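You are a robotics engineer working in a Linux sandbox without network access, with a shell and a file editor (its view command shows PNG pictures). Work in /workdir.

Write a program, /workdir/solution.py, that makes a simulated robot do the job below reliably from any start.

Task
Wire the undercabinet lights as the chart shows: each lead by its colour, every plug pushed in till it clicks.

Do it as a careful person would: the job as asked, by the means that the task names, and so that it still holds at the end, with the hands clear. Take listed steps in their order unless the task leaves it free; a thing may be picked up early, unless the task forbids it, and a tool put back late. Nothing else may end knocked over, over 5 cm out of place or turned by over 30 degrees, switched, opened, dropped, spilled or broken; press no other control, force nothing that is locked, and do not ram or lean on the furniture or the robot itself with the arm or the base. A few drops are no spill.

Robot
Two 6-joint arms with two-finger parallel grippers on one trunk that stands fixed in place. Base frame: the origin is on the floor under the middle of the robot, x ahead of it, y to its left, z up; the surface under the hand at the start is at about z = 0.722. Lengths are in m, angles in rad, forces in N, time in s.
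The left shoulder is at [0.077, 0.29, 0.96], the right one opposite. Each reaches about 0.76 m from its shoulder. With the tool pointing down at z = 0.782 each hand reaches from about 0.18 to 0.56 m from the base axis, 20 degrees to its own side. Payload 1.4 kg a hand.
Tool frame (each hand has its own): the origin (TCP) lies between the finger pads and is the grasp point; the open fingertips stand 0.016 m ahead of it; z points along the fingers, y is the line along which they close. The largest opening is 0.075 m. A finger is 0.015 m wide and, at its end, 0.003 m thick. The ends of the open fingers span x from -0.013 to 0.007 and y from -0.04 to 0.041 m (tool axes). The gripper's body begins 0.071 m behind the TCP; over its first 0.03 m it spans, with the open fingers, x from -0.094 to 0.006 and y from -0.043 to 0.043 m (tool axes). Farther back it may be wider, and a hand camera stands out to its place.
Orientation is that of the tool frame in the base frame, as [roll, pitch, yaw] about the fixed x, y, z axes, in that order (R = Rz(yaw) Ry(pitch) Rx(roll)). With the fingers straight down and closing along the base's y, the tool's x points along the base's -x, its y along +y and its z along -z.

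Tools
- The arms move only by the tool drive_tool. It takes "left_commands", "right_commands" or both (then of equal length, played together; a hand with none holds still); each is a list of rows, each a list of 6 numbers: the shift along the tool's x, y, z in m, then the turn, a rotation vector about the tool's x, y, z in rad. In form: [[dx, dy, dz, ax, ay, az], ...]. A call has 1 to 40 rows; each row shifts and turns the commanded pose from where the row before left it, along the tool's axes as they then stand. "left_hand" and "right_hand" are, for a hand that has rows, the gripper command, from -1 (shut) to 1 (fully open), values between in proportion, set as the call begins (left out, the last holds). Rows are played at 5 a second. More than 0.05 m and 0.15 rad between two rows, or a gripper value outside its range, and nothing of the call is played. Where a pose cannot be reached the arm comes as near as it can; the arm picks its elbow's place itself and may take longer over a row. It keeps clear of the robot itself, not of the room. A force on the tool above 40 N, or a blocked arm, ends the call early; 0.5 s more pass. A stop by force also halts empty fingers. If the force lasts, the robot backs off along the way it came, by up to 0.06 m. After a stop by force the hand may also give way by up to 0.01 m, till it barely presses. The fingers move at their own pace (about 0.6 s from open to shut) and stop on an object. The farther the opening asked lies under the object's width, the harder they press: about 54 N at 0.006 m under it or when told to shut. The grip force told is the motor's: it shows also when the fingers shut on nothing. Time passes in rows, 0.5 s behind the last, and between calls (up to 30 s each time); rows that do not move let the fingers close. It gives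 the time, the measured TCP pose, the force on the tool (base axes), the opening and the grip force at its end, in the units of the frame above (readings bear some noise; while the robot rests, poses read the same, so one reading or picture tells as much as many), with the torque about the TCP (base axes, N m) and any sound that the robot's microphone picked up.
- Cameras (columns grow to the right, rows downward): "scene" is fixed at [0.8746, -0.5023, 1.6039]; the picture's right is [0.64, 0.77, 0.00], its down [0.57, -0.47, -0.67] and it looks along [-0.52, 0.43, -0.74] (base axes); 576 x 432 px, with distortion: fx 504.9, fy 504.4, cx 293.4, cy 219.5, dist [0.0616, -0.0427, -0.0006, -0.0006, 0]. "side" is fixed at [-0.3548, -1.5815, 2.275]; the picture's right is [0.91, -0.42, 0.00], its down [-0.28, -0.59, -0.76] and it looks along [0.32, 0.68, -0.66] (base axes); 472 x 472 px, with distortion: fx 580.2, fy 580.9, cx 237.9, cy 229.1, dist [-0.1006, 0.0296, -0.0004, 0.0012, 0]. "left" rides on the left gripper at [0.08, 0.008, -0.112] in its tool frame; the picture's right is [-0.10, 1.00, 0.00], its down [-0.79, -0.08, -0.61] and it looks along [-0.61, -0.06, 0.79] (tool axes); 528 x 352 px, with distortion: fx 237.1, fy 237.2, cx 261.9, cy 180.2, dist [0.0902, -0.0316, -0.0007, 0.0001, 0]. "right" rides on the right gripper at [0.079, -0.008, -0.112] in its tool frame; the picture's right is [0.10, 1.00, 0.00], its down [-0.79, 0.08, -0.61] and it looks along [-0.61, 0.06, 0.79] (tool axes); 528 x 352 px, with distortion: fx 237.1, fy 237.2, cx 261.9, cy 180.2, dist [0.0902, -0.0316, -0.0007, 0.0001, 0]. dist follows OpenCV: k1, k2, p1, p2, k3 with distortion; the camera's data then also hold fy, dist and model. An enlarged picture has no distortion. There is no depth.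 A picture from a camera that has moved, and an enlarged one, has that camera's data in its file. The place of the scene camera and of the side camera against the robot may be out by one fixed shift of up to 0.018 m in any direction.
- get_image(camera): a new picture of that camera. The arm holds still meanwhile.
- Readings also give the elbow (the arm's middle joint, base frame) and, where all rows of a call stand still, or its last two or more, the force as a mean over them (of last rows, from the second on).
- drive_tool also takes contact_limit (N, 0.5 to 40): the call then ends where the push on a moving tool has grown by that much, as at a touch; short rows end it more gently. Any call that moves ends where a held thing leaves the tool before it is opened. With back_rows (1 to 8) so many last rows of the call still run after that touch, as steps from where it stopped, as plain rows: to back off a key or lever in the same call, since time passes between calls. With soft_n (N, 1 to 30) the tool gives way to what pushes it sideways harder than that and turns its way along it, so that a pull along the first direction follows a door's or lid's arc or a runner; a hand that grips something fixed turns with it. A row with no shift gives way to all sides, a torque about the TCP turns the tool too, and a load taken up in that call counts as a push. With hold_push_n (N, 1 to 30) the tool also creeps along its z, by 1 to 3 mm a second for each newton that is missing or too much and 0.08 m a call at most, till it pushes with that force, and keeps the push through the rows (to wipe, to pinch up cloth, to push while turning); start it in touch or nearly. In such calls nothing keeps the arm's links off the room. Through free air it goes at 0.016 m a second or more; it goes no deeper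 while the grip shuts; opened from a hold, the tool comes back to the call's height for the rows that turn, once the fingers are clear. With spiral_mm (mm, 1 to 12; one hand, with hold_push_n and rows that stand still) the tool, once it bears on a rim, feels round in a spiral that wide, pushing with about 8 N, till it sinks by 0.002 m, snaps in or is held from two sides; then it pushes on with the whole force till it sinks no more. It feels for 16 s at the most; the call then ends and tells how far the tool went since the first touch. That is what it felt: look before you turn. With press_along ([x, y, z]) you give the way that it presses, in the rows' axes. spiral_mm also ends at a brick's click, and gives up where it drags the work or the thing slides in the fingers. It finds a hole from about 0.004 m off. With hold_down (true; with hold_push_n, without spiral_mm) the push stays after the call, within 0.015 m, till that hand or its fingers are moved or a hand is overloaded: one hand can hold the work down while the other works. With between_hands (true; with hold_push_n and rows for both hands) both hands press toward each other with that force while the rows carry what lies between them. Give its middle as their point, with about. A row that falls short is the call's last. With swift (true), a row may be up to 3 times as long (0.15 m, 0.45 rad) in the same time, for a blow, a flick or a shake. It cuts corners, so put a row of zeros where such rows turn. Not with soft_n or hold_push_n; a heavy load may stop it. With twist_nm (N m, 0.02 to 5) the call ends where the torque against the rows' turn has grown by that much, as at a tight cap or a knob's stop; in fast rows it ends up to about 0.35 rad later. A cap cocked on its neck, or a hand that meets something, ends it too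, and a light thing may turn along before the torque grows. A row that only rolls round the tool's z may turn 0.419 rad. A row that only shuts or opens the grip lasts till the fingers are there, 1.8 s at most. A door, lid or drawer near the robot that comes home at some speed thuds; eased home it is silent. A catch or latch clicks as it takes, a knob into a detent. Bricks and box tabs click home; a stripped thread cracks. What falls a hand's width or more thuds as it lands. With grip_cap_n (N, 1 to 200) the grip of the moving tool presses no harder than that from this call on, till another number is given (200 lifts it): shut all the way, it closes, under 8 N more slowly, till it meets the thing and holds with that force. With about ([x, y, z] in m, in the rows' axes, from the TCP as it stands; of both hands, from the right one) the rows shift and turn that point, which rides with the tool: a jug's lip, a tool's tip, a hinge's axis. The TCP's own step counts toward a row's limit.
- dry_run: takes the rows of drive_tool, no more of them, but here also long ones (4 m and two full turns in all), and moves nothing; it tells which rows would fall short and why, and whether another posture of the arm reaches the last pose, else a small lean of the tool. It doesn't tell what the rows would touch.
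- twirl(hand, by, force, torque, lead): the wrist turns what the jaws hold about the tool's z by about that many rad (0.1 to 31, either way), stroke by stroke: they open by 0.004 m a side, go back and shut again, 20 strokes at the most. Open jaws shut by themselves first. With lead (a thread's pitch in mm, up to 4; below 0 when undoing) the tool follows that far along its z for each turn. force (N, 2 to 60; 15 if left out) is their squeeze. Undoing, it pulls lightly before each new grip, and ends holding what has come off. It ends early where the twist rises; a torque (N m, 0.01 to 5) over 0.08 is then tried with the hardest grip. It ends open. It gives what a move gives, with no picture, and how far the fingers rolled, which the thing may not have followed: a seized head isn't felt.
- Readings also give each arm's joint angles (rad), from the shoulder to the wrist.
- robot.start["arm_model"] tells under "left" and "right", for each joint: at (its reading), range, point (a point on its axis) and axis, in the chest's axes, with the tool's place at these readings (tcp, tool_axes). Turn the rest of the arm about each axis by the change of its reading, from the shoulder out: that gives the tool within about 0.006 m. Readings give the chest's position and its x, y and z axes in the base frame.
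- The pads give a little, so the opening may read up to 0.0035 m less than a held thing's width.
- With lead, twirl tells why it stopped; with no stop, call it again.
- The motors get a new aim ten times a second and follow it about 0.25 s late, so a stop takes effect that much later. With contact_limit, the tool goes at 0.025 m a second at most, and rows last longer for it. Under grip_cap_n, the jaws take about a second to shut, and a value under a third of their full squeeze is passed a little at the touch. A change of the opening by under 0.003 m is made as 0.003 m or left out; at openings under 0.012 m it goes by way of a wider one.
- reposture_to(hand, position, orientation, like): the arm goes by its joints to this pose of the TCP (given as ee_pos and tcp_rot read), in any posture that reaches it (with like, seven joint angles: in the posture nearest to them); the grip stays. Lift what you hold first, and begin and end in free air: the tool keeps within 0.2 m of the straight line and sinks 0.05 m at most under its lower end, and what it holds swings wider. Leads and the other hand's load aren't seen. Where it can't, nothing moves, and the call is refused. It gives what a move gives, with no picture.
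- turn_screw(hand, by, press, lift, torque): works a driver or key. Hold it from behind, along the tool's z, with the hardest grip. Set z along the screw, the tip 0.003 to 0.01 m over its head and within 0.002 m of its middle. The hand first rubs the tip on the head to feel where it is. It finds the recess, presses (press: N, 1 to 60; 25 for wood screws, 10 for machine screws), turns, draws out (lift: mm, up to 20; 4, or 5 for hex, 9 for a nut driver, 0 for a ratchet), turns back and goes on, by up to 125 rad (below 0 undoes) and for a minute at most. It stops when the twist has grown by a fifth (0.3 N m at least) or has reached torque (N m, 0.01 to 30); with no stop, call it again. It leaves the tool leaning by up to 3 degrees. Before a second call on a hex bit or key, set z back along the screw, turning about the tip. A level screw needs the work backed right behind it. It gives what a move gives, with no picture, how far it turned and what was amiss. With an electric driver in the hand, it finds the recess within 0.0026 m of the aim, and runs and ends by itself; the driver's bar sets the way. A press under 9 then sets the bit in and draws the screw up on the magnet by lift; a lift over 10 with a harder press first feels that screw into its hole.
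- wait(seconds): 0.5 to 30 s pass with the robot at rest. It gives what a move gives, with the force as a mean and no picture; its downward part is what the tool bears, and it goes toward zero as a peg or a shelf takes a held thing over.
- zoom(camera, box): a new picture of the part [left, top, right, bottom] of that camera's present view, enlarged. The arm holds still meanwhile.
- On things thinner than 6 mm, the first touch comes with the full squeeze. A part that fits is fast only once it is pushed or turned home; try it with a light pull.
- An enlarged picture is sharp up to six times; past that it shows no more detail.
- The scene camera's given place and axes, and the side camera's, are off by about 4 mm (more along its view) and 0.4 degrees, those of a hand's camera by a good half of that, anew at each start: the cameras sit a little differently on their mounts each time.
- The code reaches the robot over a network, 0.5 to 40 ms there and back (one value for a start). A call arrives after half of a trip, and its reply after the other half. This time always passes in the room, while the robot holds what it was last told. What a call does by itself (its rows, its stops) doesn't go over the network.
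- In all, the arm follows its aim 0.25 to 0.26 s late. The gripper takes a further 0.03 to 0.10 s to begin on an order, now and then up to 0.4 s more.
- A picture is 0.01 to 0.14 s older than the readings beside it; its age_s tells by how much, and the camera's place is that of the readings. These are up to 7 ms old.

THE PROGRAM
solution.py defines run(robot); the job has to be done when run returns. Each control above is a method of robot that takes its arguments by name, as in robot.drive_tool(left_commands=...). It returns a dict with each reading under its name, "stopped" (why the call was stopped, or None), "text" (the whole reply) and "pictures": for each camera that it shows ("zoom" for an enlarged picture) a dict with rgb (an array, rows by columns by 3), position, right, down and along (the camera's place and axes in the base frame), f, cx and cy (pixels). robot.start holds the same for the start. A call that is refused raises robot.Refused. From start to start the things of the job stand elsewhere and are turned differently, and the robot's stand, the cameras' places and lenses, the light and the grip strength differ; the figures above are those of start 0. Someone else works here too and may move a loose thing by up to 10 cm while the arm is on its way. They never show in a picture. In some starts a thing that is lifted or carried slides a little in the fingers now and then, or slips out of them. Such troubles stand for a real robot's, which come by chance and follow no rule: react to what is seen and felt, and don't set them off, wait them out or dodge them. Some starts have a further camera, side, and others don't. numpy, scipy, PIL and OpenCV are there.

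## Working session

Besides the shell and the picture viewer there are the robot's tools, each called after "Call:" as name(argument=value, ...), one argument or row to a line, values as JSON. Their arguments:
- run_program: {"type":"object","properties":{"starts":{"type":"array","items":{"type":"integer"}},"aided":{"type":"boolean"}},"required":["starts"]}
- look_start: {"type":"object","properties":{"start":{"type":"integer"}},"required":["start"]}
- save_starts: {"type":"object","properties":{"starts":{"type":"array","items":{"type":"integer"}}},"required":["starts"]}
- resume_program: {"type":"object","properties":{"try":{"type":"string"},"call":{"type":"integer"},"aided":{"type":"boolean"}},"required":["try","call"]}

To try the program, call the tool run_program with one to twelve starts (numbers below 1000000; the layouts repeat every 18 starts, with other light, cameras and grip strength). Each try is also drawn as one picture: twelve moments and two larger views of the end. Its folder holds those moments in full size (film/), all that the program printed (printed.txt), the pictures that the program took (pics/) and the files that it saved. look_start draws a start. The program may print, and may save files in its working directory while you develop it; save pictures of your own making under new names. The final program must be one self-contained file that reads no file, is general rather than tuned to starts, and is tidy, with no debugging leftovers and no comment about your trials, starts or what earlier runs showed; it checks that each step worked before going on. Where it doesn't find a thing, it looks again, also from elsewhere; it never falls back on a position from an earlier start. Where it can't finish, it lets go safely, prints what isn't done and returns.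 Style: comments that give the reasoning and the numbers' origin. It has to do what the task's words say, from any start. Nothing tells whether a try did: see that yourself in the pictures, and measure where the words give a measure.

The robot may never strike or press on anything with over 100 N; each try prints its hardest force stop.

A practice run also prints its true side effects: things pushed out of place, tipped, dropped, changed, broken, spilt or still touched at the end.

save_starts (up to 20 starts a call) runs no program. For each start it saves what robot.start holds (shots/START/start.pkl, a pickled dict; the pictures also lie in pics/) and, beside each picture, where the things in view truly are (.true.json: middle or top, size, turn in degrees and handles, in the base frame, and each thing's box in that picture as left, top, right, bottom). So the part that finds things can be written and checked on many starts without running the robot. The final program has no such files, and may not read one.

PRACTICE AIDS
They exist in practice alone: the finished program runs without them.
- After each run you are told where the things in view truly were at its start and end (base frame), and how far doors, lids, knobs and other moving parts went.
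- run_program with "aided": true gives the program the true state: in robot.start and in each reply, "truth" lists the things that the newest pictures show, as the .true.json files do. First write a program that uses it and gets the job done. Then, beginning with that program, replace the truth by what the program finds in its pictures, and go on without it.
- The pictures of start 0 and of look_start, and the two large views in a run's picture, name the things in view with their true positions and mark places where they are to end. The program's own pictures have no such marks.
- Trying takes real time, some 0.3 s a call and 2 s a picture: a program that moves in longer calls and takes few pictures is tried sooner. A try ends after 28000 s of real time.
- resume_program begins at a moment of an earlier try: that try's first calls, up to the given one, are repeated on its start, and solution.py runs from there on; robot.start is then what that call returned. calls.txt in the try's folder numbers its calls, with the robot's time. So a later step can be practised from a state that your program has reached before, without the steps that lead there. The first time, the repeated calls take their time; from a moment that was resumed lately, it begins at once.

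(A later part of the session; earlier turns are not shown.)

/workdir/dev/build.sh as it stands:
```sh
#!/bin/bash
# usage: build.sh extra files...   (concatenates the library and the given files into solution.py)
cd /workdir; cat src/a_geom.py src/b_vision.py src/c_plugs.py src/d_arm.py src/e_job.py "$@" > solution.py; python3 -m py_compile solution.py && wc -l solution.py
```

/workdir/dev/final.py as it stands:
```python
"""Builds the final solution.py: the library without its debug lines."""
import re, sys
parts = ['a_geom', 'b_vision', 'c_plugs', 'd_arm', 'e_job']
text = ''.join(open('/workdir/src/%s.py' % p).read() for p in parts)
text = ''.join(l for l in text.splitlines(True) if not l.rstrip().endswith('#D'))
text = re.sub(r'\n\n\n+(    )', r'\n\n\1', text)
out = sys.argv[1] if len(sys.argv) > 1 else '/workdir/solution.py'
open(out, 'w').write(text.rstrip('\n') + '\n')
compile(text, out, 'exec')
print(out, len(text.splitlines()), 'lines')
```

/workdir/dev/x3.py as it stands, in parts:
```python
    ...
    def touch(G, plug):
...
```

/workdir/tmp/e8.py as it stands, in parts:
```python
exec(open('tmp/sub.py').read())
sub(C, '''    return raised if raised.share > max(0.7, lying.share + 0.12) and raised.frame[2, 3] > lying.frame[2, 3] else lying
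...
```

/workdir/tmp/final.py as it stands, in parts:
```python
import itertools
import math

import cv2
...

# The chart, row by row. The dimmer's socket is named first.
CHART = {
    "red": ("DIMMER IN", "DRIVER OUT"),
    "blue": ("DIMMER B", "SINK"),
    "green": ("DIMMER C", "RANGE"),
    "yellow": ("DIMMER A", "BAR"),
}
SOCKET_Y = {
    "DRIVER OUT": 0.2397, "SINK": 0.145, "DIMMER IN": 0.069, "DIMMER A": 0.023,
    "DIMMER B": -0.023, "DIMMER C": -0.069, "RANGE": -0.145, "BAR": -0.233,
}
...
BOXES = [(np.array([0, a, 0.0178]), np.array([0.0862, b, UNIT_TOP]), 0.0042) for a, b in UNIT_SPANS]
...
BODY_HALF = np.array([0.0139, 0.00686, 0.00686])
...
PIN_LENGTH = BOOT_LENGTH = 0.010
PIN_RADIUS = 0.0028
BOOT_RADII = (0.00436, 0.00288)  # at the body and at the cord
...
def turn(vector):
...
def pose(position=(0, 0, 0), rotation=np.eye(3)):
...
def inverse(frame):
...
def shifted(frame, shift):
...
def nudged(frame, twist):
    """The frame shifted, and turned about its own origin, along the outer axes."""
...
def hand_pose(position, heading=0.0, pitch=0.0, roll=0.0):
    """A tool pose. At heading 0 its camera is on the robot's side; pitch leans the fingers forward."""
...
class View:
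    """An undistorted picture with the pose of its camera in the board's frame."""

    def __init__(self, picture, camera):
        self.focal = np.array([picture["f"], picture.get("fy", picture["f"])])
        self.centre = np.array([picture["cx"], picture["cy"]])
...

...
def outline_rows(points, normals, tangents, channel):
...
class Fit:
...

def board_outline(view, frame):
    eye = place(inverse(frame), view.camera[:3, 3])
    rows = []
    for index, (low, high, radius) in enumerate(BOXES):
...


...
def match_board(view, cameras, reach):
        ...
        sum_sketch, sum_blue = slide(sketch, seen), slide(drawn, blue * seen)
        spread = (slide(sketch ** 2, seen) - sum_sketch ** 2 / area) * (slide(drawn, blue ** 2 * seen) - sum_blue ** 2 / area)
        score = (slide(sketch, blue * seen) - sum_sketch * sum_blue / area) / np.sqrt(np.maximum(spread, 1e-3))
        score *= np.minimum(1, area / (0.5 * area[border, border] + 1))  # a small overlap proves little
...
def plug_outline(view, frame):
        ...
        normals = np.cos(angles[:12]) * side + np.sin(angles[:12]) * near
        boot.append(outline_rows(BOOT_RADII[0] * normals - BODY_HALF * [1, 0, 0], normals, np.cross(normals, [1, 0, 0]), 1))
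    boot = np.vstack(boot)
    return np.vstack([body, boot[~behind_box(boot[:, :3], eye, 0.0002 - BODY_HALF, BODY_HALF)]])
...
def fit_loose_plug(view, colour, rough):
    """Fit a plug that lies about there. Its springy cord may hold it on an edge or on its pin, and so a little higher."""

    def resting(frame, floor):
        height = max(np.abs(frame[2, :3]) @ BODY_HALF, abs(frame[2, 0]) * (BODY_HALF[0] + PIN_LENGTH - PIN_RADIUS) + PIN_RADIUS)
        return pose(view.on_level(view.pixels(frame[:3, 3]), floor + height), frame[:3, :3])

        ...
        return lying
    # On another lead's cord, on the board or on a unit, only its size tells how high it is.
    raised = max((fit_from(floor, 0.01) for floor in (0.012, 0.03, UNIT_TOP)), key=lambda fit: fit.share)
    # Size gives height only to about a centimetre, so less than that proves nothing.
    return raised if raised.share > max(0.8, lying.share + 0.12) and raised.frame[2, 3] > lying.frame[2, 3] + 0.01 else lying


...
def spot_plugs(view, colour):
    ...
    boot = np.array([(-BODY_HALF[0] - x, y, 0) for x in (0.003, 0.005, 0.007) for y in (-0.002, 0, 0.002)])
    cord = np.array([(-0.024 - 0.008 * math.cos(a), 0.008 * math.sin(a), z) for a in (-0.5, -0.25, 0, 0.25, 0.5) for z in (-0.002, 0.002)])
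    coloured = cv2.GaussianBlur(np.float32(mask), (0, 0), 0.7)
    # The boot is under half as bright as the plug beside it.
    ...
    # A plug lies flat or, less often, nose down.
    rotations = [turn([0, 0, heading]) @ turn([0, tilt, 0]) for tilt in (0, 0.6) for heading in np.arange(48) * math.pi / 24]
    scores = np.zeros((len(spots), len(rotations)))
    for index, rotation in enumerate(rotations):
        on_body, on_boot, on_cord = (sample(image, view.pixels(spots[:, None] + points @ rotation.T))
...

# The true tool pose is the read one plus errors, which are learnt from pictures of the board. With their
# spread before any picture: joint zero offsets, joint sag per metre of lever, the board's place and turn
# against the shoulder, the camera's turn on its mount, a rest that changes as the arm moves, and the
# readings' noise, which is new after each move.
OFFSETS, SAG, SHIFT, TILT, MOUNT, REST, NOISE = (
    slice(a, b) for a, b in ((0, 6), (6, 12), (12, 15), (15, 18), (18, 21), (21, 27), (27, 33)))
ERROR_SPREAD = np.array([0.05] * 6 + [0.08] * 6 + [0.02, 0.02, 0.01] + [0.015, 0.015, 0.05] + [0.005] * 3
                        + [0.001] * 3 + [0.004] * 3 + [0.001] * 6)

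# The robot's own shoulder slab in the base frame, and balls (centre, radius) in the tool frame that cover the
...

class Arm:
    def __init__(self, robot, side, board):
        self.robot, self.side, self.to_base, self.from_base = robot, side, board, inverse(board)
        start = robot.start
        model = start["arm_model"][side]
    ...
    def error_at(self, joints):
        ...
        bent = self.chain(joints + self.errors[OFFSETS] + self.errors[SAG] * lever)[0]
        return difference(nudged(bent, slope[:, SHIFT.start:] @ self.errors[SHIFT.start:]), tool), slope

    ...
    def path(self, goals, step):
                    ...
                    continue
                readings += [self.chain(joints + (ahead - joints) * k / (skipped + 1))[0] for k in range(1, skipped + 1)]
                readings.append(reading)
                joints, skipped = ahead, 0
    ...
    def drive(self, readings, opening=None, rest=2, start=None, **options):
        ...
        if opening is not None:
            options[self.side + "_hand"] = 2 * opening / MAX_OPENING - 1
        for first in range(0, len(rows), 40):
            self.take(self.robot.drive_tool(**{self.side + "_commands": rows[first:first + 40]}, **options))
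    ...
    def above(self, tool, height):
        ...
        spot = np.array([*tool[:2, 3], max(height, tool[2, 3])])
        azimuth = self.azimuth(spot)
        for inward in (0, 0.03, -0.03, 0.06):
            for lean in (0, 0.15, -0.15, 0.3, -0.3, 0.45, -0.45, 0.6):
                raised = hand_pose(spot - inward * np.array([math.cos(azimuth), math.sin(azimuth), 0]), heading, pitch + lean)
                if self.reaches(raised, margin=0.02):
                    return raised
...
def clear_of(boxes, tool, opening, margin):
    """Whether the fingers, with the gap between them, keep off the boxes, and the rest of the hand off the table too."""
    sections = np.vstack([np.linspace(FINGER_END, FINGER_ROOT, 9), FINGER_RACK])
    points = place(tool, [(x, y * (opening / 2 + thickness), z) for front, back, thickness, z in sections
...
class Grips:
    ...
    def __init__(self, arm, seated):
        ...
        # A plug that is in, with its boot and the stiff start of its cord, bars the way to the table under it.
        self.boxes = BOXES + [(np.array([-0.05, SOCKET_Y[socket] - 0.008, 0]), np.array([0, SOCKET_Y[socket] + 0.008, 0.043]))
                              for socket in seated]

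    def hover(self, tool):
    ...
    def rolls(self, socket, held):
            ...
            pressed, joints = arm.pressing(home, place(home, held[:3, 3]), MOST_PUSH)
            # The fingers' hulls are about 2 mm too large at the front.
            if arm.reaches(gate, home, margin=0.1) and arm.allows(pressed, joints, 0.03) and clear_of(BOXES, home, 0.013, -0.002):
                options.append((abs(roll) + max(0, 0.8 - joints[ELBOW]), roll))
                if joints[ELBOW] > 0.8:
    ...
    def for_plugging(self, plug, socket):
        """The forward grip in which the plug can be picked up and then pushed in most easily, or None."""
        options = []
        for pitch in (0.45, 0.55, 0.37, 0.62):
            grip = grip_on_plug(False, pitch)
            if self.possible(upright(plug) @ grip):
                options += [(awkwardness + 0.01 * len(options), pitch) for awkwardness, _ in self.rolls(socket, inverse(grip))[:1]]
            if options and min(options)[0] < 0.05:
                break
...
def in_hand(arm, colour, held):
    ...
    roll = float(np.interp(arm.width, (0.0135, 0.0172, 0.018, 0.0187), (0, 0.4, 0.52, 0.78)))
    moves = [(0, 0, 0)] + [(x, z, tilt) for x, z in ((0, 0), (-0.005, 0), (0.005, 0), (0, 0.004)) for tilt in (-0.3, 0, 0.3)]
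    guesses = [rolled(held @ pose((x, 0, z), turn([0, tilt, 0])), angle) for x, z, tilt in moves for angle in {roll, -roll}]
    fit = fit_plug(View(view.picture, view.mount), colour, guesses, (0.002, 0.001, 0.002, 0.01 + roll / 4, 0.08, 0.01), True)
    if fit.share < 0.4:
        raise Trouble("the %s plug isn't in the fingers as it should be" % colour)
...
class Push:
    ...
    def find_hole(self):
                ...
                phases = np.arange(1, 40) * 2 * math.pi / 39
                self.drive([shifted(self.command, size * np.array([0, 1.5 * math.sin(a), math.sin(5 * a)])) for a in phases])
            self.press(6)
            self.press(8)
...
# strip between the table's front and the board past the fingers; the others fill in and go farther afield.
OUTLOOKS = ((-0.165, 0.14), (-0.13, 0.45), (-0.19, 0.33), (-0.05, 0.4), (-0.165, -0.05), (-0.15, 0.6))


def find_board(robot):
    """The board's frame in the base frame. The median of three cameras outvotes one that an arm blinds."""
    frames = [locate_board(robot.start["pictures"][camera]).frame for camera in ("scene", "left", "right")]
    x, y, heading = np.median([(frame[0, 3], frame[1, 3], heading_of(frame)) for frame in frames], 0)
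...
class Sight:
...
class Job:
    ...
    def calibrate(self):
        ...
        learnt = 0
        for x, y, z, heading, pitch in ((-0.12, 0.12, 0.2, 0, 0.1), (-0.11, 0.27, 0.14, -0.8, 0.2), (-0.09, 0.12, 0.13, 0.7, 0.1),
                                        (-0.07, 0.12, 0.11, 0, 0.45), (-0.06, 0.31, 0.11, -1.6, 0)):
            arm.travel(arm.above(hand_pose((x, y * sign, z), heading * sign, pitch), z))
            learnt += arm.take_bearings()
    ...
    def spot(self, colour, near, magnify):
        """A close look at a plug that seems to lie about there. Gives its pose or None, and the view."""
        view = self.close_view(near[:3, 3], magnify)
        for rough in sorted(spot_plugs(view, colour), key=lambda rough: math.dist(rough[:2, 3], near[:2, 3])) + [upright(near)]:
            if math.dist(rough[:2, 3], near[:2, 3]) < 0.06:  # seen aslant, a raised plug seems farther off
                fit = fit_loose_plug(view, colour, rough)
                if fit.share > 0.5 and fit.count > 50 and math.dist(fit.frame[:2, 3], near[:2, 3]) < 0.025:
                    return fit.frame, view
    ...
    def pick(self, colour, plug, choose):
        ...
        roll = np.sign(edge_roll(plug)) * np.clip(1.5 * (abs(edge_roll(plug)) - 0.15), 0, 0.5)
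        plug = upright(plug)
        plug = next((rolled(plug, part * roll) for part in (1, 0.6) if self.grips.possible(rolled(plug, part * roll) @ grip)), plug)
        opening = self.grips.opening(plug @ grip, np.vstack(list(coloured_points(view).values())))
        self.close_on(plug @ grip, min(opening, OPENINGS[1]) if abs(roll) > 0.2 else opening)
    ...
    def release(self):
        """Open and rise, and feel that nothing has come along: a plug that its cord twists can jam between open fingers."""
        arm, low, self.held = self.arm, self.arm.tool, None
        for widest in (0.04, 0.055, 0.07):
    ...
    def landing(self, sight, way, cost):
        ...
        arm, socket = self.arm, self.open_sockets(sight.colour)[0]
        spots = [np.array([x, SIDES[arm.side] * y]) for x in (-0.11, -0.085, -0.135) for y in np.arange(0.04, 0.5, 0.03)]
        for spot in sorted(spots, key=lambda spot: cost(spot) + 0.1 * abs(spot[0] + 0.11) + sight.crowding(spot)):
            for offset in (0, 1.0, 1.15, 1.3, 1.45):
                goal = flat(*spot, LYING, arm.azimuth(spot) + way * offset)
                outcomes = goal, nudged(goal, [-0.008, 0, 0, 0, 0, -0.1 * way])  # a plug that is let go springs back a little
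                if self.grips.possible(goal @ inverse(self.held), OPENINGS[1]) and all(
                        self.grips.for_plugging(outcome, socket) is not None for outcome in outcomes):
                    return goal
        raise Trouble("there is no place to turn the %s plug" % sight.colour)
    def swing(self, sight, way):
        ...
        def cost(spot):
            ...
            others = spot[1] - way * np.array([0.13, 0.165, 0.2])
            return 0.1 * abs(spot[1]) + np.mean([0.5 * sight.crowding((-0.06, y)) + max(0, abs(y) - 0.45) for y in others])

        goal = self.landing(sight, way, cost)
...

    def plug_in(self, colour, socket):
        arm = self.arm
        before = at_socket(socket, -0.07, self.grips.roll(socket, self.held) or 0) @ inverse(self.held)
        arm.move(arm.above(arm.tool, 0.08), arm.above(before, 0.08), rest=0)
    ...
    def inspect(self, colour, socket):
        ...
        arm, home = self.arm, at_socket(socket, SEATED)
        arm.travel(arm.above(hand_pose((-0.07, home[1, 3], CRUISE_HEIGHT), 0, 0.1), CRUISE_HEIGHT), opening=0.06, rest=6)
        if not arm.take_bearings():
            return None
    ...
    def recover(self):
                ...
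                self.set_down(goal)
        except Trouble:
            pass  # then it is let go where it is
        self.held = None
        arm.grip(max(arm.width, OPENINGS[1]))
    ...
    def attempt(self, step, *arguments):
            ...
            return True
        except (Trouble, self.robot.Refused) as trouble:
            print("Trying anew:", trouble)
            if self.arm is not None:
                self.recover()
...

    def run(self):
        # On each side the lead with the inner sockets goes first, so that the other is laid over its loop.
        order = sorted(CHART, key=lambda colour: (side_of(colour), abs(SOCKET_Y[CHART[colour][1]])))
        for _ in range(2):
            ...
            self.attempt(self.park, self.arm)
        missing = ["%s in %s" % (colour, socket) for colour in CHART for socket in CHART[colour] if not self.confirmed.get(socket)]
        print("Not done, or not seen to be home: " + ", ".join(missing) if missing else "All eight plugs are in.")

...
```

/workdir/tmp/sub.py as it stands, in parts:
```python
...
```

```bash
cd /workdir && rm -rf tmp/src_before_e9 && cp -r src tmp/src_before_e9 && cat > tmp/e9.py <<'EOF'
exec(open('tmp/sub.py').read())
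sub(A, '''import itertools
import math
''', '''"""Wire the undercabinet lights: four leads, eight plugs, each pushed into its socket till it clicks.

The arms are soft and read their poses some degrees wrong, while a socket takes its pin from less than 1 mm
off. So each arm learns its errors from pictures of the board, and the last millimetre is found by touch.

Each lead is wired by the arm on the side of its outer socket, in steps that all begin with a new look:
  - a lead whose plugs point at the robot is lifted till it hangs, turned round and laid down again;
  - a plug that points at the board is picked up, lined up by camera, pushed in and inspected;
  - any other plug is moved and turned, by its cord if the fingers can't get at it.
A step that goes wrong puts down what is held, and the next look decides how to go on.
"""

import itertools
import math
''')
sub(A, '''# The chart, row by row. The dimmer's socket is named first.
''', '''# The chart, row by row. The dimmer's socket is named first. The sockets go by the labels on the units.
''')
sub(B, '''    def __init__(self, picture, camera):
''', '''    def __init__(self, picture, camera):
''')
sub(B, '''def board_outline(view, frame):
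''', '''def board_outline(view, frame):
    """The edges that the view should show: white units on channel 0; driver, board and holes on channel 1."""
''')
sub(B, '''        spread = (slide(sketch ** 2, seen) - sum_sketch ** 2 / area) * (slide(drawn, blue ** 2 * seen) - sum_blue ** 2 / area)
''', '''        spread = slide(sketch ** 2, seen) - sum_sketch ** 2 / area
        spread *= slide(drawn, blue ** 2 * seen) - sum_blue ** 2 / area
''')
sub(C, '''        boot.append(outline_rows(BOOT_RADII[0] * normals - BODY_HALF * [1, 0, 0], normals, np.cross(normals, [1, 0, 0]), 1))
''', '''        foot = BOOT_RADII[0] * normals - BODY_HALF * [1, 0, 0]
        boot.append(outline_rows(foot, normals, np.cross(normals, [1, 0, 0]), 1))
''')
sub(C, '''    """Fit a plug that lies about there. Its springy cord may hold it on an edge or on its pin, and so a little higher."""
''', '''    """Fit a plug that lies about there. Its springy cord may hold it up on an edge or on its pin."""
''')
sub(C, '''        height = max(np.abs(frame[2, :3]) @ BODY_HALF, abs(frame[2, 0]) * (BODY_HALF[0] + PIN_LENGTH - PIN_RADIUS) + PIN_RADIUS)
''', '''        on_pin = abs(frame[2, 0]) * (BODY_HALF[0] + PIN_LENGTH - PIN_RADIUS) + PIN_RADIUS
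        height = max(np.abs(frame[2, :3]) @ BODY_HALF, on_pin)
''')
sub(C, '''    # On another lead's cord, on the board or on a unit, only its size tells how high it is.
''', '''    # On another lead's cord, on the board or on a unit, only its size tells how high it is, to about a centimetre.
''')
sub(C, '''    # Size gives height only to about a centimetre, so less than that proves nothing.
    return raised if raised.share > max(0.8, lying.share + 0.12) and raised.frame[2, 3] > lying.frame[2, 3] + 0.01 else lying
''', '''    clearly_better = raised.share > max(0.8, lying.share + 0.12)
    return raised if clearly_better and raised.frame[2, 3] > lying.frame[2, 3] + 0.01 else lying
''')
sub(C, '''    cord = np.array([(-0.024 - 0.008 * math.cos(a), 0.008 * math.sin(a), z) for a in (-0.5, -0.25, 0, 0.25, 0.5) for z in (-0.002, 0.002)])
''', '''    cord = np.array([(-0.024 - 0.008 * math.cos(bend), 0.008 * math.sin(bend), z)
                     for bend in (-0.5, -0.25, 0, 0.25, 0.5) for z in (-0.002, 0.002)])
''')
sub(C, '''    rotations = [turn([0, 0, heading]) @ turn([0, tilt, 0]) for tilt in (0, 0.6) for heading in np.arange(48) * math.pi / 24]
''', '''    rotations = [turn([0, 0, heading]) @ turn([0, tilt, 0])
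                 for tilt in (0, 0.6) for heading in np.arange(48) * math.pi / 24]
''')
sub(D, '''OFFSETS, SAG, SHIFT, TILT, MOUNT, REST, NOISE = (
    slice(a, b) for a, b in ((0, 6), (6, 12), (12, 15), (15, 18), (18, 21), (21, 27), (27, 33)))
ERROR_SPREAD = np.array([0.05] * 6 + [0.08] * 6 + [0.02, 0.02, 0.01] + [0.015, 0.015, 0.05] + [0.005] * 3
                        + [0.001] * 3 + [0.004] * 3 + [0.001] * 6)
''', '''ERROR_SPREAD = np.concatenate([
    [0.05] * 6,  # the joints' zero offsets; the task gives 2 to 6 degrees at the tool
    [0.08] * 6,  # their sag per metre of lever
    [0.02, 0.02, 0.01, 0.015, 0.015, 0.05],  # the board's place and turn against the shoulder
    [0.005] * 3,  # the camera's turn on its mount
    [0.001] * 3 + [0.004] * 3,  # a rest that changes as the arm moves
    [0.001] * 6,  # the joint readings' noise, which is new after each move
])
OFFSETS, SAG, REST, NOISE = slice(0, 6), slice(6, 12), slice(21, 27), slice(27, 33)
''')
sub(D, '''# The true tool pose is the read one plus errors, which are learnt from pictures of the board. With their
# spread before any picture: joint zero offsets, joint sag per metre of lever, the board's place and turn
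# against the shoulder, the camera's turn on its mount, a rest that changes as the arm moves, and the
# readings' noise, which is new after each move.
''', '''# The true tool pose is the read one plus errors, which are learnt from pictures of the board. This is
# their spread before any picture.
''')
sub(D, '''slope[:, SHIFT.start:] @ self.errors[SHIFT.start:]''', '''slope[:, SAG.stop:] @ self.errors[SAG.stop:]''')
sub(D, '''class Arm:
''', '''class Arm:
    """read is the tool's pose as the motors tell it, tool its true pose as far as known, mount the camera's on it."""

''')
sub(D, '''                readings += [self.chain(joints + (ahead - joints) * k / (skipped + 1))[0] for k in range(1, skipped + 1)]
''', '''                readings += [self.chain(between)[0] for between in np.linspace(joints, ahead, skipped + 2)[1:-1]]
''')
sub(D, '''        azimuth = self.azimuth(spot)
        for inward in (0, 0.03, -0.03, 0.06):
            for lean in (0, 0.15, -0.15, 0.3, -0.3, 0.45, -0.45, 0.6):
                raised = hand_pose(spot - inward * np.array([math.cos(azimuth), math.sin(azimuth), 0]), heading, pitch + lean)
''', '''        outward = turn([0, 0, self.azimuth(spot)])[:, 0]
        for inward in (0, 0.03, -0.03, 0.06):
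            for lean in (0, 0.15, -0.15, 0.3, -0.3, 0.45, -0.45, 0.6):
                raised = hand_pose(spot - inward * outward, heading, pitch + lean)
''')
sub(D, '''            options[self.side + "_hand"] = 2 * opening / MAX_OPENING - 1
''', '''            options[self.side + "_hand"] = min(1.0, 2 * opening / MAX_OPENING - 1)
''')
sub(J, '''    """Whether the fingers, with the gap between them, keep off the boxes, and the rest of the hand off the table too."""
''', '''    """Whether the fingers and the gap between them keep off the boxes, and the rest of the hand off the table too."""
''')
sub(J, '''        self.boxes = BOXES + [(np.array([-0.05, SOCKET_Y[socket] - 0.008, 0]), np.array([0, SOCKET_Y[socket] + 0.008, 0.043]))
                              for socket in seated]
''', '''        self.boxes = BOXES + [np.array([(-0.05, -0.008, 0), (0, 0.008, 0.043)]) + (0, SOCKET_Y[socket], 0)
                              for socket in seated]
''')
sub(J, '''            # The fingers' hulls are about 2 mm too large at the front.
            if arm.reaches(gate, home, margin=0.1) and arm.allows(pressed, joints, 0.03) and clear_of(BOXES, home, 0.013, -0.002):
''', '''            in_reach = arm.reaches(gate, home, margin=0.1) and arm.allows(pressed, joints, 0.03)
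            if in_reach and clear_of(BOXES, home, 0.013, -0.002):  # the fingers' hulls are 2 mm too large at the front
''')
sub(J, '''                options += [(awkwardness + 0.01 * len(options), pitch) for awkwardness, _ in self.rolls(socket, inverse(grip))[:1]]
''', '''                rolls = self.rolls(socket, inverse(grip))
                if rolls:
                    options.append((rolls[0][0] + 0.01 * len(options), pitch))
''')
sub(J, '''        """The forward grip in which the plug can be picked up and then pushed in most easily, or None."""
''', '''        """The forward grip in which the plug can be picked up and then pushed in most easily, or None.

        The fingers lean forward by about 0.5 rad: upright, they would meet the unit before the plug is home.
        """
''')
sub(J, '''    moves = [(0, 0, 0)] + [(x, z, tilt) for x, z in ((0, 0), (-0.005, 0), (0.005, 0), (0, 0.004)) for tilt in (-0.3, 0, 0.3)]
    guesses = [rolled(held @ pose((x, 0, z), turn([0, tilt, 0])), angle) for x, z, tilt in moves for angle in {roll, -roll}]
    fit = fit_plug(View(view.picture, view.mount), colour, guesses, (0.002, 0.001, 0.002, 0.01 + roll / 4, 0.08, 0.01), True)
''', '''    slides = [np.eye(4)] + [pose((x, 0, z), turn([0, tilt, 0]))
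                            for x, z in ((0, 0), (-0.005, 0), (0.005, 0), (0, 0.004)) for tilt in (-0.3, 0, 0.3)]
    guesses = [rolled(held @ slide, angle) for slide in slides for angle in {roll, -roll}]
    spreads = (0.002, 0.001, 0.002, 0.01 + roll / 4, 0.08, 0.01)
    fit = fit_plug(View(view.picture, view.mount), colour, guesses, spreads, gripped=True)
''')
sub(J, '''                self.drive([shifted(self.command, size * np.array([0, 1.5 * math.sin(a), math.sin(5 * a)])) for a in phases])
''', '''                figure = np.stack([0 * phases, 1.5 * np.sin(phases), np.sin(5 * phases)], 1)
                self.drive([shifted(self.command, size * point) for point in figure])
''')
sub(J, '''        for x, y, z, heading, pitch in ((-0.12, 0.12, 0.2, 0, 0.1), (-0.11, 0.27, 0.14, -0.8, 0.2), (-0.09, 0.12, 0.13, 0.7, 0.1),
                                        (-0.07, 0.12, 0.11, 0, 0.45), (-0.06, 0.31, 0.11, -1.6, 0)):
''', '''        for x, y, z, heading, pitch in POSTURES:
''')
sub(J, '''(-0.165, -0.05), (-0.15, 0.6))
''', '''(-0.165, -0.05), (-0.15, 0.6))
# Poses (x, y, z, heading, pitch; y and heading to the arm's side) that span the postures of the job, with
# the board in view.
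POSTURES = ((-0.12, 0.12, 0.2, 0, 0.1), (-0.11, 0.27, 0.14, -0.8, 0.2), (-0.09, 0.12, 0.13, 0.7, 0.1),
            (-0.07, 0.12, 0.11, 0, 0.45), (-0.06, 0.31, 0.11, -1.6, 0))
''')
sub(J, '''        view = self.close_view(near[:3, 3], magnify)
        for rough in sorted(spot_plugs(view, colour), key=lambda rough: math.dist(rough[:2, 3], near[:2, 3])) + [upright(near)]:
            if math.dist(rough[:2, 3], near[:2, 3]) < 0.06:  # seen aslant, a raised plug seems farther off
''', '''
        def miss(plug):
            return math.dist(plug[:2, 3], near[:2, 3])

        view = self.close_view(near[:3, 3], magnify)
        for rough in sorted(spot_plugs(view, colour), key=miss) + [upright(near)]:
            if miss(rough) < 0.06:  # seen aslant, a raised plug seems farther off
''')
sub(J, '''fit.count > 50 and math.dist(fit.frame[:2, 3], near[:2, 3]) < 0.025:''', '''fit.count > 50 and miss(fit.frame) < 0.025:''')
sub(J, '''        plug = upright(plug)
        plug = next((rolled(plug, part * roll) for part in (1, 0.6) if self.grips.possible(rolled(plug, part * roll) @ grip)), plug)
''', '''        options = [rolled(upright(plug), part * roll) for part in (1, 0.6)]
        plug = next((option for option in options if self.grips.possible(option @ grip)), upright(plug))
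''')
sub(J, '''        """Open and rise, and feel that nothing has come along: a plug that its cord twists can jam between open fingers."""
''', '''        """Open and rise, and feel that nothing has come along: a twisted cord can jam its plug between open fingers."""
''')
sub(J, '''        spots = [np.array([x, SIDES[arm.side] * y]) for x in (-0.11, -0.085, -0.135) for y in np.arange(0.04, 0.5, 0.03)]
''', '''        spots = [np.array([x, y]) for x in (-0.11, -0.085, -0.135) for y in SIDES[arm.side] * np.arange(0.04, 0.5, 0.03)]
''') if False else sub(J, '''        spots = [np.array([x, SIDES[arm.side] * y]) for x in (-0.11, -0.085, -0.135) for y in np.arange(0.04, 0.5, 0.03)]
''', '''        # Midway between the table's front and the board, a hand has room all round a plug.
        spots = itertools.product((-0.11, -0.085, -0.135), SIDES[arm.side] * np.arange(0.04, 0.5, 0.03))
''')
sub(J, '''                outcomes = goal, nudged(goal, [-0.008, 0, 0, 0, 0, -0.1 * way])  # a plug that is let go springs back a little
                if self.grips.possible(goal @ inverse(self.held), OPENINGS[1]) and all(
                        self.grips.for_plugging(outcome, socket) is not None for outcome in outcomes):
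''', '''                sprung = nudged(goal, [-0.008, 0, 0, 0, 0, -0.1 * way])  # once let go, a plug springs back a little
                if self.grips.possible(goal @ inverse(self.held), OPENINGS[1]) and all(
                        self.grips.for_plugging(outcome, socket) is not None for outcome in (goal, sprung)):
''')
sub(J, '''            return 0.1 * abs(spot[1]) + np.mean([0.5 * sight.crowding((-0.06, y)) + max(0, abs(y) - 0.45) for y in others])
''', '''            drawbacks = [0.5 * sight.crowding((-0.06, y)) + max(0, abs(y) - 0.45) for y in others]
            return 0.1 * abs(spot[1]) + np.mean(drawbacks)
''')
sub(J, '''        arm.travel(arm.above(hand_pose((-0.07, home[1, 3], CRUISE_HEIGHT), 0, 0.1), CRUISE_HEIGHT), opening=0.06, rest=6)
''', '''        lookout = arm.above(hand_pose((-0.07, home[1, 3], CRUISE_HEIGHT), 0, 0.1), CRUISE_HEIGHT)
        arm.travel(lookout, opening=0.06, rest=6)
''')
sub(J, '''    def plug_in(self, colour, socket):
''', '''    def plug_in(self, colour, socket):
        """Carry the held plug to its socket and push till it clicks. After a miss, draw back and line up anew."""
''')
sub(J, '''    def run(self):
        # On each side''', '''    def run(self):
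        """Wire all leads and look at every socket again; a second round is for what has come out or was left."""
        # On each side''')
sub(J, '''        missing = ["%s in %s" % (colour, socket) for colour in CHART for socket in CHART[colour] if not self.confirmed.get(socket)]
''', '''        missing = ["%s in %s" % (colour, socket) for colour, sockets in CHART.items()
                   for socket in sockets if not self.confirmed.get(socket)]
''')
sub(J, '''        except Trouble:
            pass  # then it is let go where it is
''', '''        except (Trouble, self.robot.Refused) as trouble:
            print("Letting go on the spot:", trouble)
''')
sub(J, '''        except (Trouble, self.robot.Refused) as trouble:
            print("Trying anew:", trouble)
''', '''        except (Trouble, self.robot.Refused, ValueError) as trouble:  # ValueError: a picture with nothing to fit
            print("Trying anew:", trouble)
''')
EOF
python3 tmp/e9.py && python3 dev/final.py tmp/final.py && python3 dev/lint.py tmp/final.py; python3 -c "
import numpy as np; print(np.linalg.LinAlgError.__mro__)"
```

```text
tmp/final.py 1701 lines
no docstring __init__
no docstring __init__
no docstring __init__
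no docstring __init__
(<class 'numpy.linalg.LinAlgError'>, <class 'ValueError'>, <class 'Exception'>, <class 'BaseException'>, <class 'object'>)
```

```bash
cd /workdir && dev/build.sh dev/dbg.py
```

```text
1791 solution.py
```

Call:
run_program(
  starts=[73,74,77,78,80,82,84,85,86,87,88,89],
  aided=true,
)

```text
start 73: the program ran to its end; ended at 639 s after 514 calls; force stops 0; side effects: none; picture: runs/038_start73/film.png
truly, at the start (base frame, m): red lead middle [0.597, 0.628, 0.725]; red plug middle [0.477, 0.573, 0.729], turned -56.0 degrees; red plug middle [0.5, 0.539, 0.729], turned -56.0 degrees; blue lead middle [0.573, 0.456, 0.725]; blue plug middle [0.442, 0.472, 0.729], turned -88.0 degrees; blue plug middle [0.444, 0.43, 0.729], turned -88.0 degrees; green lead middle [0.436, -0.192, 0.725]; green plug middle [0.333, -0.11, 0.729], turned -119.0 degrees; green plug middle [0.312, -0.146, 0.729], turned -119.0 degrees; yellow lead middle [0.465, -0.339, 0.725]; yellow plug middle [0.341, -0.296, 0.729], turned -100.0 degrees; yellow plug middle [0.334, -0.338, 0.729], turned -100.0 degrees
truly, at the end (base frame, m): red lead middle [0.344, 0.249, 0.738]; red plug middle [0.466, 0.172, 0.758], turned 90.0 degrees; red plug middle [0.466, 0.343, 0.758], turned 90.0 degrees; blue lead middle [0.348, 0.147, 0.736]; blue plug middle [0.466, 0.08, 0.758], turned 78.0 degrees; blue plug middle [0.466, 0.248, 0.758], turned 90.0 degrees; green lead middle [0.341, 0.013, 0.735]; green plug middle [0.466, -0.042, 0.758], turned 90.0 degrees; green plug middle [0.466, 0.034, 0.758], turned 90.0 degrees; yellow lead middle [0.355, 0.002, 0.739]; yellow plug middle [0.466, -0.13, 0.758], turned 90.0 degrees; yellow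 plug middle [0.466, 0.126, 0.758], turned 106.0 degrees
All eight plugs are in.

start 74: the program ran to its end; ended at 661 s after 535 calls; force stops 0; side effects: none; picture: runs/038_start74/film.png
truly, at the start (base frame, m): red lead middle [0.463, 0.491, 0.725]; red plug middle [0.332, 0.504, 0.729], turned -87.0 degrees; red plug middle [0.334, 0.462, 0.729], turned -87.0 degrees; blue lead middle [0.473, 0.394, 0.725]; blue plug middle [0.357, 0.332, 0.729], turned -53.0 degrees; blue plug middle [0.382, 0.298, 0.729], turned -53.0 degrees; green lead middle [0.396, -0.294, 0.725]; green plug middle [0.3, -0.203, 0.729], turned -124.0 degrees; green plug middle [0.277, -0.238, 0.729], turned -124.0 degrees; yellow lead middle [0.404, -0.408, 0.725]; yellow plug middle [0.273, -0.422, 0.729], turned -75.0 degrees; yellow plug middle [0.284, -0.462, 0.729], turned -75.0 degrees
truly, at the end (base frame, m): red lead middle [0.296, 0.141, 0.74]; red plug middle [0.416, 0.072, 0.758], turned 85.0 degrees; red plug middle [0.416, 0.243, 0.758], turned 90.0 degrees; blue lead middle [0.295, 0.057, 0.735]; blue plug middle [0.416, -0.02, 0.758], turned 90.0 degrees; blue plug middle [0.416, 0.148, 0.758], turned 90.0 degrees; green lead middle [0.292, -0.085, 0.735]; green plug middle [0.416, -0.142, 0.758], turned 90.0 degrees; green plug middle [0.416, -0.066, 0.758], turned 90.0 degrees; yellow lead middle [0.305, -0.103, 0.739]; yellow plug middle [0.416, -0.23, 0.758], turned 90.0 degrees; yellow plug middle [0.416, 0.026, 0.758], turned 90.0 degrees
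All eight plugs are in.

start 77: the program ran to its end; ended at 729 s after 585 calls; force stops 0; side effects: none; picture: runs/038_start77/film.png
truly, at the start (base frame, m): red lead middle [0.56, 0.331, 0.725]; red plug middle [0.439, 0.382, 0.729], turned -104.0 degrees; red plug middle [0.429, 0.342, 0.729], turned -104.0 degrees; blue lead middle [0.392, 0.195, 0.725]; blue plug middle [0.267, 0.153, 0.729], turned -62.0 degrees; blue plug middle [0.287, 0.116, 0.729], turned -62.0 degrees; green lead middle [0.394, -0.466, 0.725]; green plug middle [0.296, -0.378, 0.729], turned -123.0 degrees; green plug middle [0.273, -0.413, 0.729], turned -123.0 degrees; yellow lead middle [0.398, -0.437, 0.727]; yellow plug middle [0.28, -0.488, 0.729], turned -57.0 degrees; yellow plug middle [0.303, -0.523, 0.729], turned -57.0 degrees
truly, at the end (base frame, m): red lead middle [0.346, 0.041, 0.739]; red plug middle [0.466, -0.028, 0.758], turned 86.0 degrees; red plug middle [0.466, 0.143, 0.757], turned 90.0 degrees; blue lead middle [0.344, -0.043, 0.735]; blue plug middle [0.466, -0.12, 0.758], turned 90.0 degrees; blue plug middle [0.466, 0.048, 0.758], turned 90.0 degrees; green lead middle [0.343, -0.185, 0.735]; green plug middle [0.465, -0.242, 0.758], turned 90.0 degrees; green plug middle [0.466, -0.166, 0.758], turned 90.0 degrees; yellow lead middle [0.355, -0.205, 0.744]; yellow plug middle [0.465, -0.33, 0.758], turned 90.0 degrees; yellow plug middle [0.466, -0.074, 0.758], turned 91.0 degrees
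All eight plugs are in.

start 78: the program ran to its end; ended at 676 s after 525 calls; force stops 0; side effects: none; picture: runs/038_start78/film.png
truly, at the start (base frame, m): red lead middle [0.643, 0.51, 0.725]; red plug middle [0.521, 0.56, 0.729], turned -103.0 degrees; red plug middle [0.512, 0.52, 0.729], turned -103.0 degrees; blue lead middle [0.5, 0.391, 0.726]; blue plug middle [0.451, 0.35, 0.729], turned -120.0 degrees; blue plug middle [0.43, 0.313, 0.729], turned -120.0 degrees; green lead middle [0.55, -0.205, 0.725]; green plug middle [0.419, -0.185, 0.729], turned -89.0 degrees; green plug middle [0.42, -0.227, 0.729], turned -89.0 degrees; yellow lead middle [0.532, -0.369, 0.725]; yellow plug middle [0.405, -0.337, 0.729], turned -95.0 degrees; yellow plug middle [0.401, -0.379, 0.729], turned -95.0 degrees
truly, at the end (base frame, m): red lead middle [0.394, 0.253, 0.737]; red plug middle [0.516, 0.172, 0.758], turned 90.0 degrees; red plug middle [0.516, 0.343, 0.759], turned 90.0 degrees; blue lead middle [0.416, 0.117, 0.738]; blue plug middle [0.516, 0.08, 0.758], turned 90.0 degrees; blue plug middle [0.516, 0.247, 0.758], turned 91.0 degrees; green lead middle [0.394, 0.023, 0.739]; green plug middle [0.516, -0.042, 0.758], turned 90.0 degrees; green plug middle [0.516, 0.034, 0.758], turned 150.0 degrees; yellow lead middle [0.405, 0.003, 0.74]; yellow plug middle [0.516, -0.13, 0.758], turned 90.0 degrees; yellow plug middle [0.516, 0.125, 0.758], turned -90.0 degrees
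All eight plugs are in.

start 80: the program ran to its end; ended at 651 s after 518 calls; force stops 0; side effects: none; picture: runs/038_start80/film.png
truly, at the start (base frame, m): red lead middle [0.552, 0.393, 0.725]; red plug middle [0.429, 0.44, 0.729], turned -101.0 degrees; red plug middle [0.42, 0.399, 0.729], turned -101.0 degrees; blue lead middle [0.375, 0.341, 0.725]; blue plug middle [0.263, 0.402, 0.729], turned -118.0 degrees; blue plug middle [0.244, 0.365, 0.729], turned -118.0 degrees; green lead middle [0.451, -0.313, 0.726]; green plug middle [0.319, -0.297, 0.729], turned -81.0 degrees; green plug middle [0.325, -0.338, 0.729], turned -81.0 degrees; yellow lead middle [0.36, -0.374, 0.725]; yellow plug middle [0.233, -0.409, 0.729], turned -65.0 degrees; yellow plug middle [0.25, -0.447, 0.729], turned -65.0 degrees
truly, at the end (base frame, m): red lead middle [0.295, 0.145, 0.737]; red plug middle [0.416, 0.072, 0.758], turned 90.0 degrees; red plug middle [0.416, 0.243, 0.758], turned 90.0 degrees; blue lead middle [0.297, 0.048, 0.734]; blue plug middle [0.416, -0.02, 0.758], turned 90.0 degrees; blue plug middle [0.416, 0.148, 0.758], turned 91.0 degrees; green lead middle [0.294, -0.082, 0.735]; green plug middle [0.416, -0.142, 0.758], turned 90.0 degrees; green plug middle [0.416, -0.066, 0.758], turned 90.0 degrees; yellow lead middle [0.306, -0.101, 0.739]; yellow plug middle [0.416, -0.23, 0.758], turned 90.0 degrees; yellow plug middle [0.416, 0.026, 0.758], turned 90.0 degrees
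All eight plugs are in.

start 82: the program ran to its end; ended at 641 s after 513 calls; force stops 0; side effects: none; picture: runs/038_start82/film.png
truly, at the start (base frame, m): red lead middle [0.414, 0.519, 0.725]; red plug middle [0.292, 0.569, 0.729], turned -103.0 degrees; red plug middle [0.283, 0.528, 0.729], turned -103.0 degrees; blue lead middle [0.489, 0.421, 0.725]; blue plug middle [0.374, 0.458, 0.729], turned -117.0 degrees; blue plug middle [0.355, 0.421, 0.729], turned -117.0 degrees; green lead middle [0.483, -0.222, 0.725]; green plug middle [0.362, -0.164, 0.729], turned -99.0 degrees; green plug middle [0.356, -0.205, 0.729], turned -99.0 degrees; yellow lead middle [0.486, -0.297, 0.725]; yellow plug middle [0.356, -0.273, 0.729], turned -91.0 degrees; yellow plug middle [0.355, -0.315, 0.729], turned -91.0 degrees
truly, at the end (base frame, m): red lead middle [0.295, 0.247, 0.737]; red plug middle [0.416, 0.172, 0.758], turned 90.0 degrees; red plug middle [0.416, 0.343, 0.758], turned 90.0 degrees; blue lead middle [0.299, 0.143, 0.734]; blue plug middle [0.416, 0.08, 0.758], turned 90.0 degrees; blue plug middle [0.416, 0.248, 0.758], turned 90.0 degrees; green lead middle [0.295, 0.025, 0.735]; green plug middle [0.416, -0.042, 0.758], turned 90.0 degrees; green plug middle [0.416, 0.034, 0.758], turned 90.0 degrees; yellow lead middle [0.305, 0.001, 0.739]; yellow plug middle [0.416, -0.13, 0.758], turned 90.0 degrees; yellow plug middle [0.416, 0.126, 0.758], turned 91.0 degrees
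All eight plugs are in.

start 84: the program ran to its end; ended at 708 s after 564 calls; force stops 0; side effects: none; picture: runs/038_start84/film.png
truly, at the start (base frame, m): red lead middle [0.371, 0.495, 0.725]; red plug middle [0.246, 0.454, 0.729], turned -63.0 degrees; red plug middle [0.266, 0.417, 0.729], turned -63.0 degrees; blue lead middle [0.42, 0.319, 0.725]; blue plug middle [0.296, 0.345, 0.729], turned -102.0 degrees; blue plug middle [0.287, 0.303, 0.729], turned -102.0 degrees; green lead middle [0.365, -0.278, 0.725]; green plug middle [0.239, -0.23, 0.729], turned -84.0 degrees; green plug middle [0.244, -0.271, 0.729], turned -84.0 degrees; yellow lead middle [0.44, -0.432, 0.725]; yellow plug middle [0.308, -0.433, 0.729], turned -80.0 degrees; yellow plug middle [0.315, -0.474, 0.729], turned -80.0 degrees; wiring chart middle [0.668, -0.064, 0.855], turned -93.0 degrees
truly, at the end (base frame, m): red lead middle [0.295, 0.144, 0.742]; red plug middle [0.416, 0.072, 0.758], turned 77.0 degrees; red plug middle [0.416, 0.243, 0.758], turned 90.0 degrees; blue lead middle [0.297, 0.048, 0.735]; blue plug middle [0.416, -0.02, 0.758], turned 90.0 degrees; blue plug middle [0.416, 0.148, 0.758], turned 90.0 degrees; green lead middle [0.298, -0.07, 0.735]; green plug middle [0.416, -0.142, 0.758], turned 90.0 degrees; green plug middle [0.416, -0.066, 0.758], turned 90.0 degrees; yellow lead middle [0.306, -0.1, 0.738]; yellow plug middle [0.416, -0.23, 0.758], turned 90.0 degrees; yellow plug middle [0.416, 0.026, 0.758], turned 91.0 degrees
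Trying anew: no grip suits the green plug as it lies
Trying anew: no grip suits the green plug as it lies
All eight plugs are in.

start 85: the program ran to its end; ended at 649 s after 518 calls; force stops 0; side effects: none; picture: runs/038_start85/film.png
truly, at the start (base frame, m): red lead middle [0.541, 0.332, 0.725]; red plug middle [0.411, 0.355, 0.729], turned -91.0 degrees; red plug middle [0.411, 0.313, 0.729], turned -91.0 degrees; blue lead middle [0.425, 0.308, 0.751]; blue plug middle [0.313, 0.365, 0.729], turned -104.0 degrees; blue plug middle [0.302, 0.324, 0.729], turned -104.0 degrees; green lead middle [0.419, -0.342, 0.725]; green plug middle [0.304, -0.277, 0.729], turned -110.0 degrees; green plug middle [0.289, -0.316, 0.729], turned -110.0 degrees; yellow lead middle [0.545, -0.511, 0.725]; yellow plug middle [0.425, -0.459, 0.729], turned -104.0 degrees; yellow plug middle [0.414, -0.5, 0.729], turned -104.0 degrees
truly, at the end (base frame, m): red lead middle [0.295, 0.144, 0.738]; red plug middle [0.416, 0.072, 0.758], turned 90.0 degrees; red plug middle [0.416, 0.243, 0.758], turned 90.0 degrees; blue lead middle [0.298, 0.049, 0.737]; blue plug middle [0.416, -0.02, 0.758], turned 77.0 degrees; blue plug middle [0.416, 0.148, 0.758], turned 91.0 degrees; green lead middle [0.292, -0.085, 0.735]; green plug middle [0.416, -0.142, 0.758], turned 89.0 degrees; green plug middle [0.416, -0.066, 0.758], turned 90.0 degrees; yellow lead middle [0.305, -0.099, 0.74]; yellow plug middle [0.415, -0.23, 0.758], turned 89.0 degrees; yellow plug middle [0.416, 0.026, 0.758], turned 90.0 degrees
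All eight plugs are in.

start 86: the program ran to its end; ended at 721 s after 572 calls; force stops 0; side effects: none; picture: runs/038_start86/film.png
truly, at the start (base frame, m): red lead middle [0.443, 0.53, 0.725]; red plug middle [0.312, 0.521, 0.729], turned -77.0 degrees; red plug middle [0.321, 0.48, 0.729], turned -77.0 degrees; blue lead middle [0.369, 0.389, 0.725]; blue plug middle [0.247, 0.437, 0.729], turned -102.0 degrees; blue plug middle [0.237, 0.396, 0.729], turned -102.0 degrees; green lead middle [0.366, -0.287, 0.725]; green plug middle [0.236, -0.267, 0.729], turned -89.0 degrees; green plug middle [0.236, -0.309, 0.729], turned -89.0 degrees; yellow lead middle [0.561, -0.403, 0.725]; yellow plug middle [0.432, -0.377, 0.729], turned -92.0 degrees; yellow plug middle [0.43, -0.419, 0.729], turned -92.0 degrees
truly, at the end (base frame, m): red lead middle [0.296, 0.191, 0.74]; red plug middle [0.416, 0.122, 0.758], turned -49.0 degrees; red plug middle [0.416, 0.293, 0.758], turned 91.0 degrees; blue lead middle [0.295, 0.106, 0.735]; blue plug middle [0.416, 0.03, 0.758], turned 90.0 degrees; blue plug middle [0.416, 0.198, 0.758], turned 91.0 degrees; green lead middle [0.298, -0.022, 0.737]; green plug middle [0.416, -0.092, 0.758], turned 90.0 degrees; green plug middle [0.416, -0.016, 0.758], turned 99.0 degrees; yellow lead middle [0.305, -0.05, 0.738]; yellow plug middle [0.415, -0.18, 0.757], turned 90.0 degrees; yellow plug middle [0.416, 0.076, 0.758], turned 90.0 degrees
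All eight plugs are in.

start 87: the program ran to its end; ended at 776 s after 612 calls; force stops 0; side effects: none; picture: runs/038_start87/film.png
truly, at the start (base frame, m): red lead middle [0.534, 0.393, 0.725]; red plug middle [0.405, 0.419, 0.729], turned -92.0 degrees; red plug middle [0.404, 0.377, 0.729], turned -92.0 degrees; blue lead middle [0.427, 0.263, 0.725]; blue plug middle [0.321, 0.238, 0.729], turned -100.0 degrees; blue plug middle [0.314, 0.197, 0.729], turned -100.0 degrees; green lead middle [0.47, -0.363, 0.725]; green plug middle [0.351, -0.305, 0.729], turned -74.0 degrees; green plug middle [0.363, -0.345, 0.729], turned -74.0 degrees; yellow lead middle [0.378, -0.381, 0.725]; yellow plug middle [0.246, -0.361, 0.729], turned -64.0 degrees; yellow plug middle [0.265, -0.398, 0.729], turned -64.0 degrees
truly, at the end (base frame, m): red lead middle [0.294, 0.103, 0.737]; red plug middle [0.416, 0.022, 0.758], turned 90.0 degrees; red plug middle [0.416, 0.193, 0.759], turned 90.0 degrees; blue lead middle [0.307, -0.018, 0.734]; blue plug middle [0.416, -0.07, 0.758], turned 89.0 degrees; blue plug middle [0.416, 0.098, 0.758], turned 90.0 degrees; green lead middle [0.306, -0.102, 0.737]; green plug middle [0.416, -0.192, 0.758], turned 90.0 degrees; green plug middle [0.416, -0.116, 0.758], turned 90.0 degrees; yellow lead middle [0.307, -0.141, 0.741]; yellow plug middle [0.415, -0.28, 0.759], turned 90.0 degrees; yellow plug middle [0.416, -0.024, 0.758], turned 90.0 degrees
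Trying anew: no grip suits the green plug as it lies
Trying anew: no grip suits the green plug as it lies
All eight plugs are in.

start 88: the program ran to its end; ended at 700 s after 553 calls; force stops 0; side effects: none; picture: runs/038_start88/film.png
truly, at the start (base frame, m): red lead middle [0.448, 0.402, 0.725]; red plug middle [0.316, 0.408, 0.729], turned -83.0 degrees; red plug middle [0.321, 0.366, 0.729], turned -83.0 degrees; blue lead middle [0.482, 0.196, 0.751]; blue plug middle [0.39, 0.265, 0.729], turned -110.0 degrees; blue plug middle [0.375, 0.225, 0.729], turned -110.0 degrees; green lead middle [0.458, -0.367, 0.725]; green plug middle [0.352, -0.287, 0.729], turned -101.0 degrees; green plug middle [0.344, -0.328, 0.729], turned -101.0 degrees; yellow lead middle [0.542, -0.479, 0.725]; yellow plug middle [0.414, -0.507, 0.729], turned -69.0 degrees; yellow plug middle [0.429, -0.546, 0.729], turned -69.0 degrees
truly, at the end (base frame, m): red lead middle [0.295, 0.097, 0.737]; red plug middle [0.416, 0.022, 0.758], turned 90.0 degrees; red plug middle [0.416, 0.193, 0.758], turned 90.0 degrees; blue lead middle [0.306, 0.022, 0.734]; blue plug middle [0.416, -0.07, 0.758], turned 89.0 degrees; blue plug middle [0.416, 0.098, 0.758], turned 49.0 degrees; green lead middle [0.306, -0.106, 0.735]; green plug middle [0.416, -0.192, 0.758], turned 90.0 degrees; green plug middle [0.416, -0.116, 0.758], turned 90.0 degrees; yellow lead middle [0.305, -0.153, 0.738]; yellow plug middle [0.415, -0.28, 0.758], turned 90.0 degrees; yellow plug middle [0.416, -0.024, 0.758], turned 90.0 degrees
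All eight plugs are in.

start 89: the program ran to its end; ended at 682 s after 528 calls; force stops 0; side effects: none; picture: runs/038_start89/film.png
truly, at the start (base frame, m): red lead middle [0.64, 0.443, 0.725]; red plug middle [0.518, 0.395, 0.729], turned -59.0 degrees; red plug middle [0.539, 0.359, 0.729], turned -59.0 degrees; blue lead middle [0.478, 0.21, 0.725]; blue plug middle [0.361, 0.232, 0.729], turned -113.0 degrees; blue plug middle [0.345, 0.193, 0.729], turned -113.0 degrees; green lead middle [0.565, -0.41, 0.725]; green plug middle [0.446, -0.357, 0.729], turned -67.0 degrees; green plug middle [0.463, -0.395, 0.729], turned -67.0 degrees; yellow lead middle [0.487, -0.452, 0.725]; yellow plug middle [0.373, -0.382, 0.729], turned -105.0 degrees; yellow plug middle [0.362, -0.423, 0.729], turned -105.0 degrees
truly, at the end (base frame, m): red lead middle [0.393, 0.051, 0.737]; red plug middle [0.516, -0.028, 0.758], turned 90.0 degrees; red plug middle [0.516, 0.143, 0.758], turned 90.0 degrees; blue lead middle [0.402, -0.063, 0.734]; blue plug middle [0.516, -0.12, 0.758], turned 90.0 degrees; blue plug middle [0.516, 0.048, 0.758], turned 91.0 degrees; green lead middle [0.421, -0.139, 0.738]; green plug middle [0.516, -0.242, 0.758], turned 90.0 degrees; green plug middle [0.516, -0.166, 0.758], turned 90.0 degrees; yellow lead middle [0.407, -0.191, 0.74]; yellow plug middle [0.516, -0.33, 0.758], turned 90.0 degrees; yellow plug middle [0.516, -0.074, 0.758], turned 92.0 degrees
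All eight plugs are in.
```

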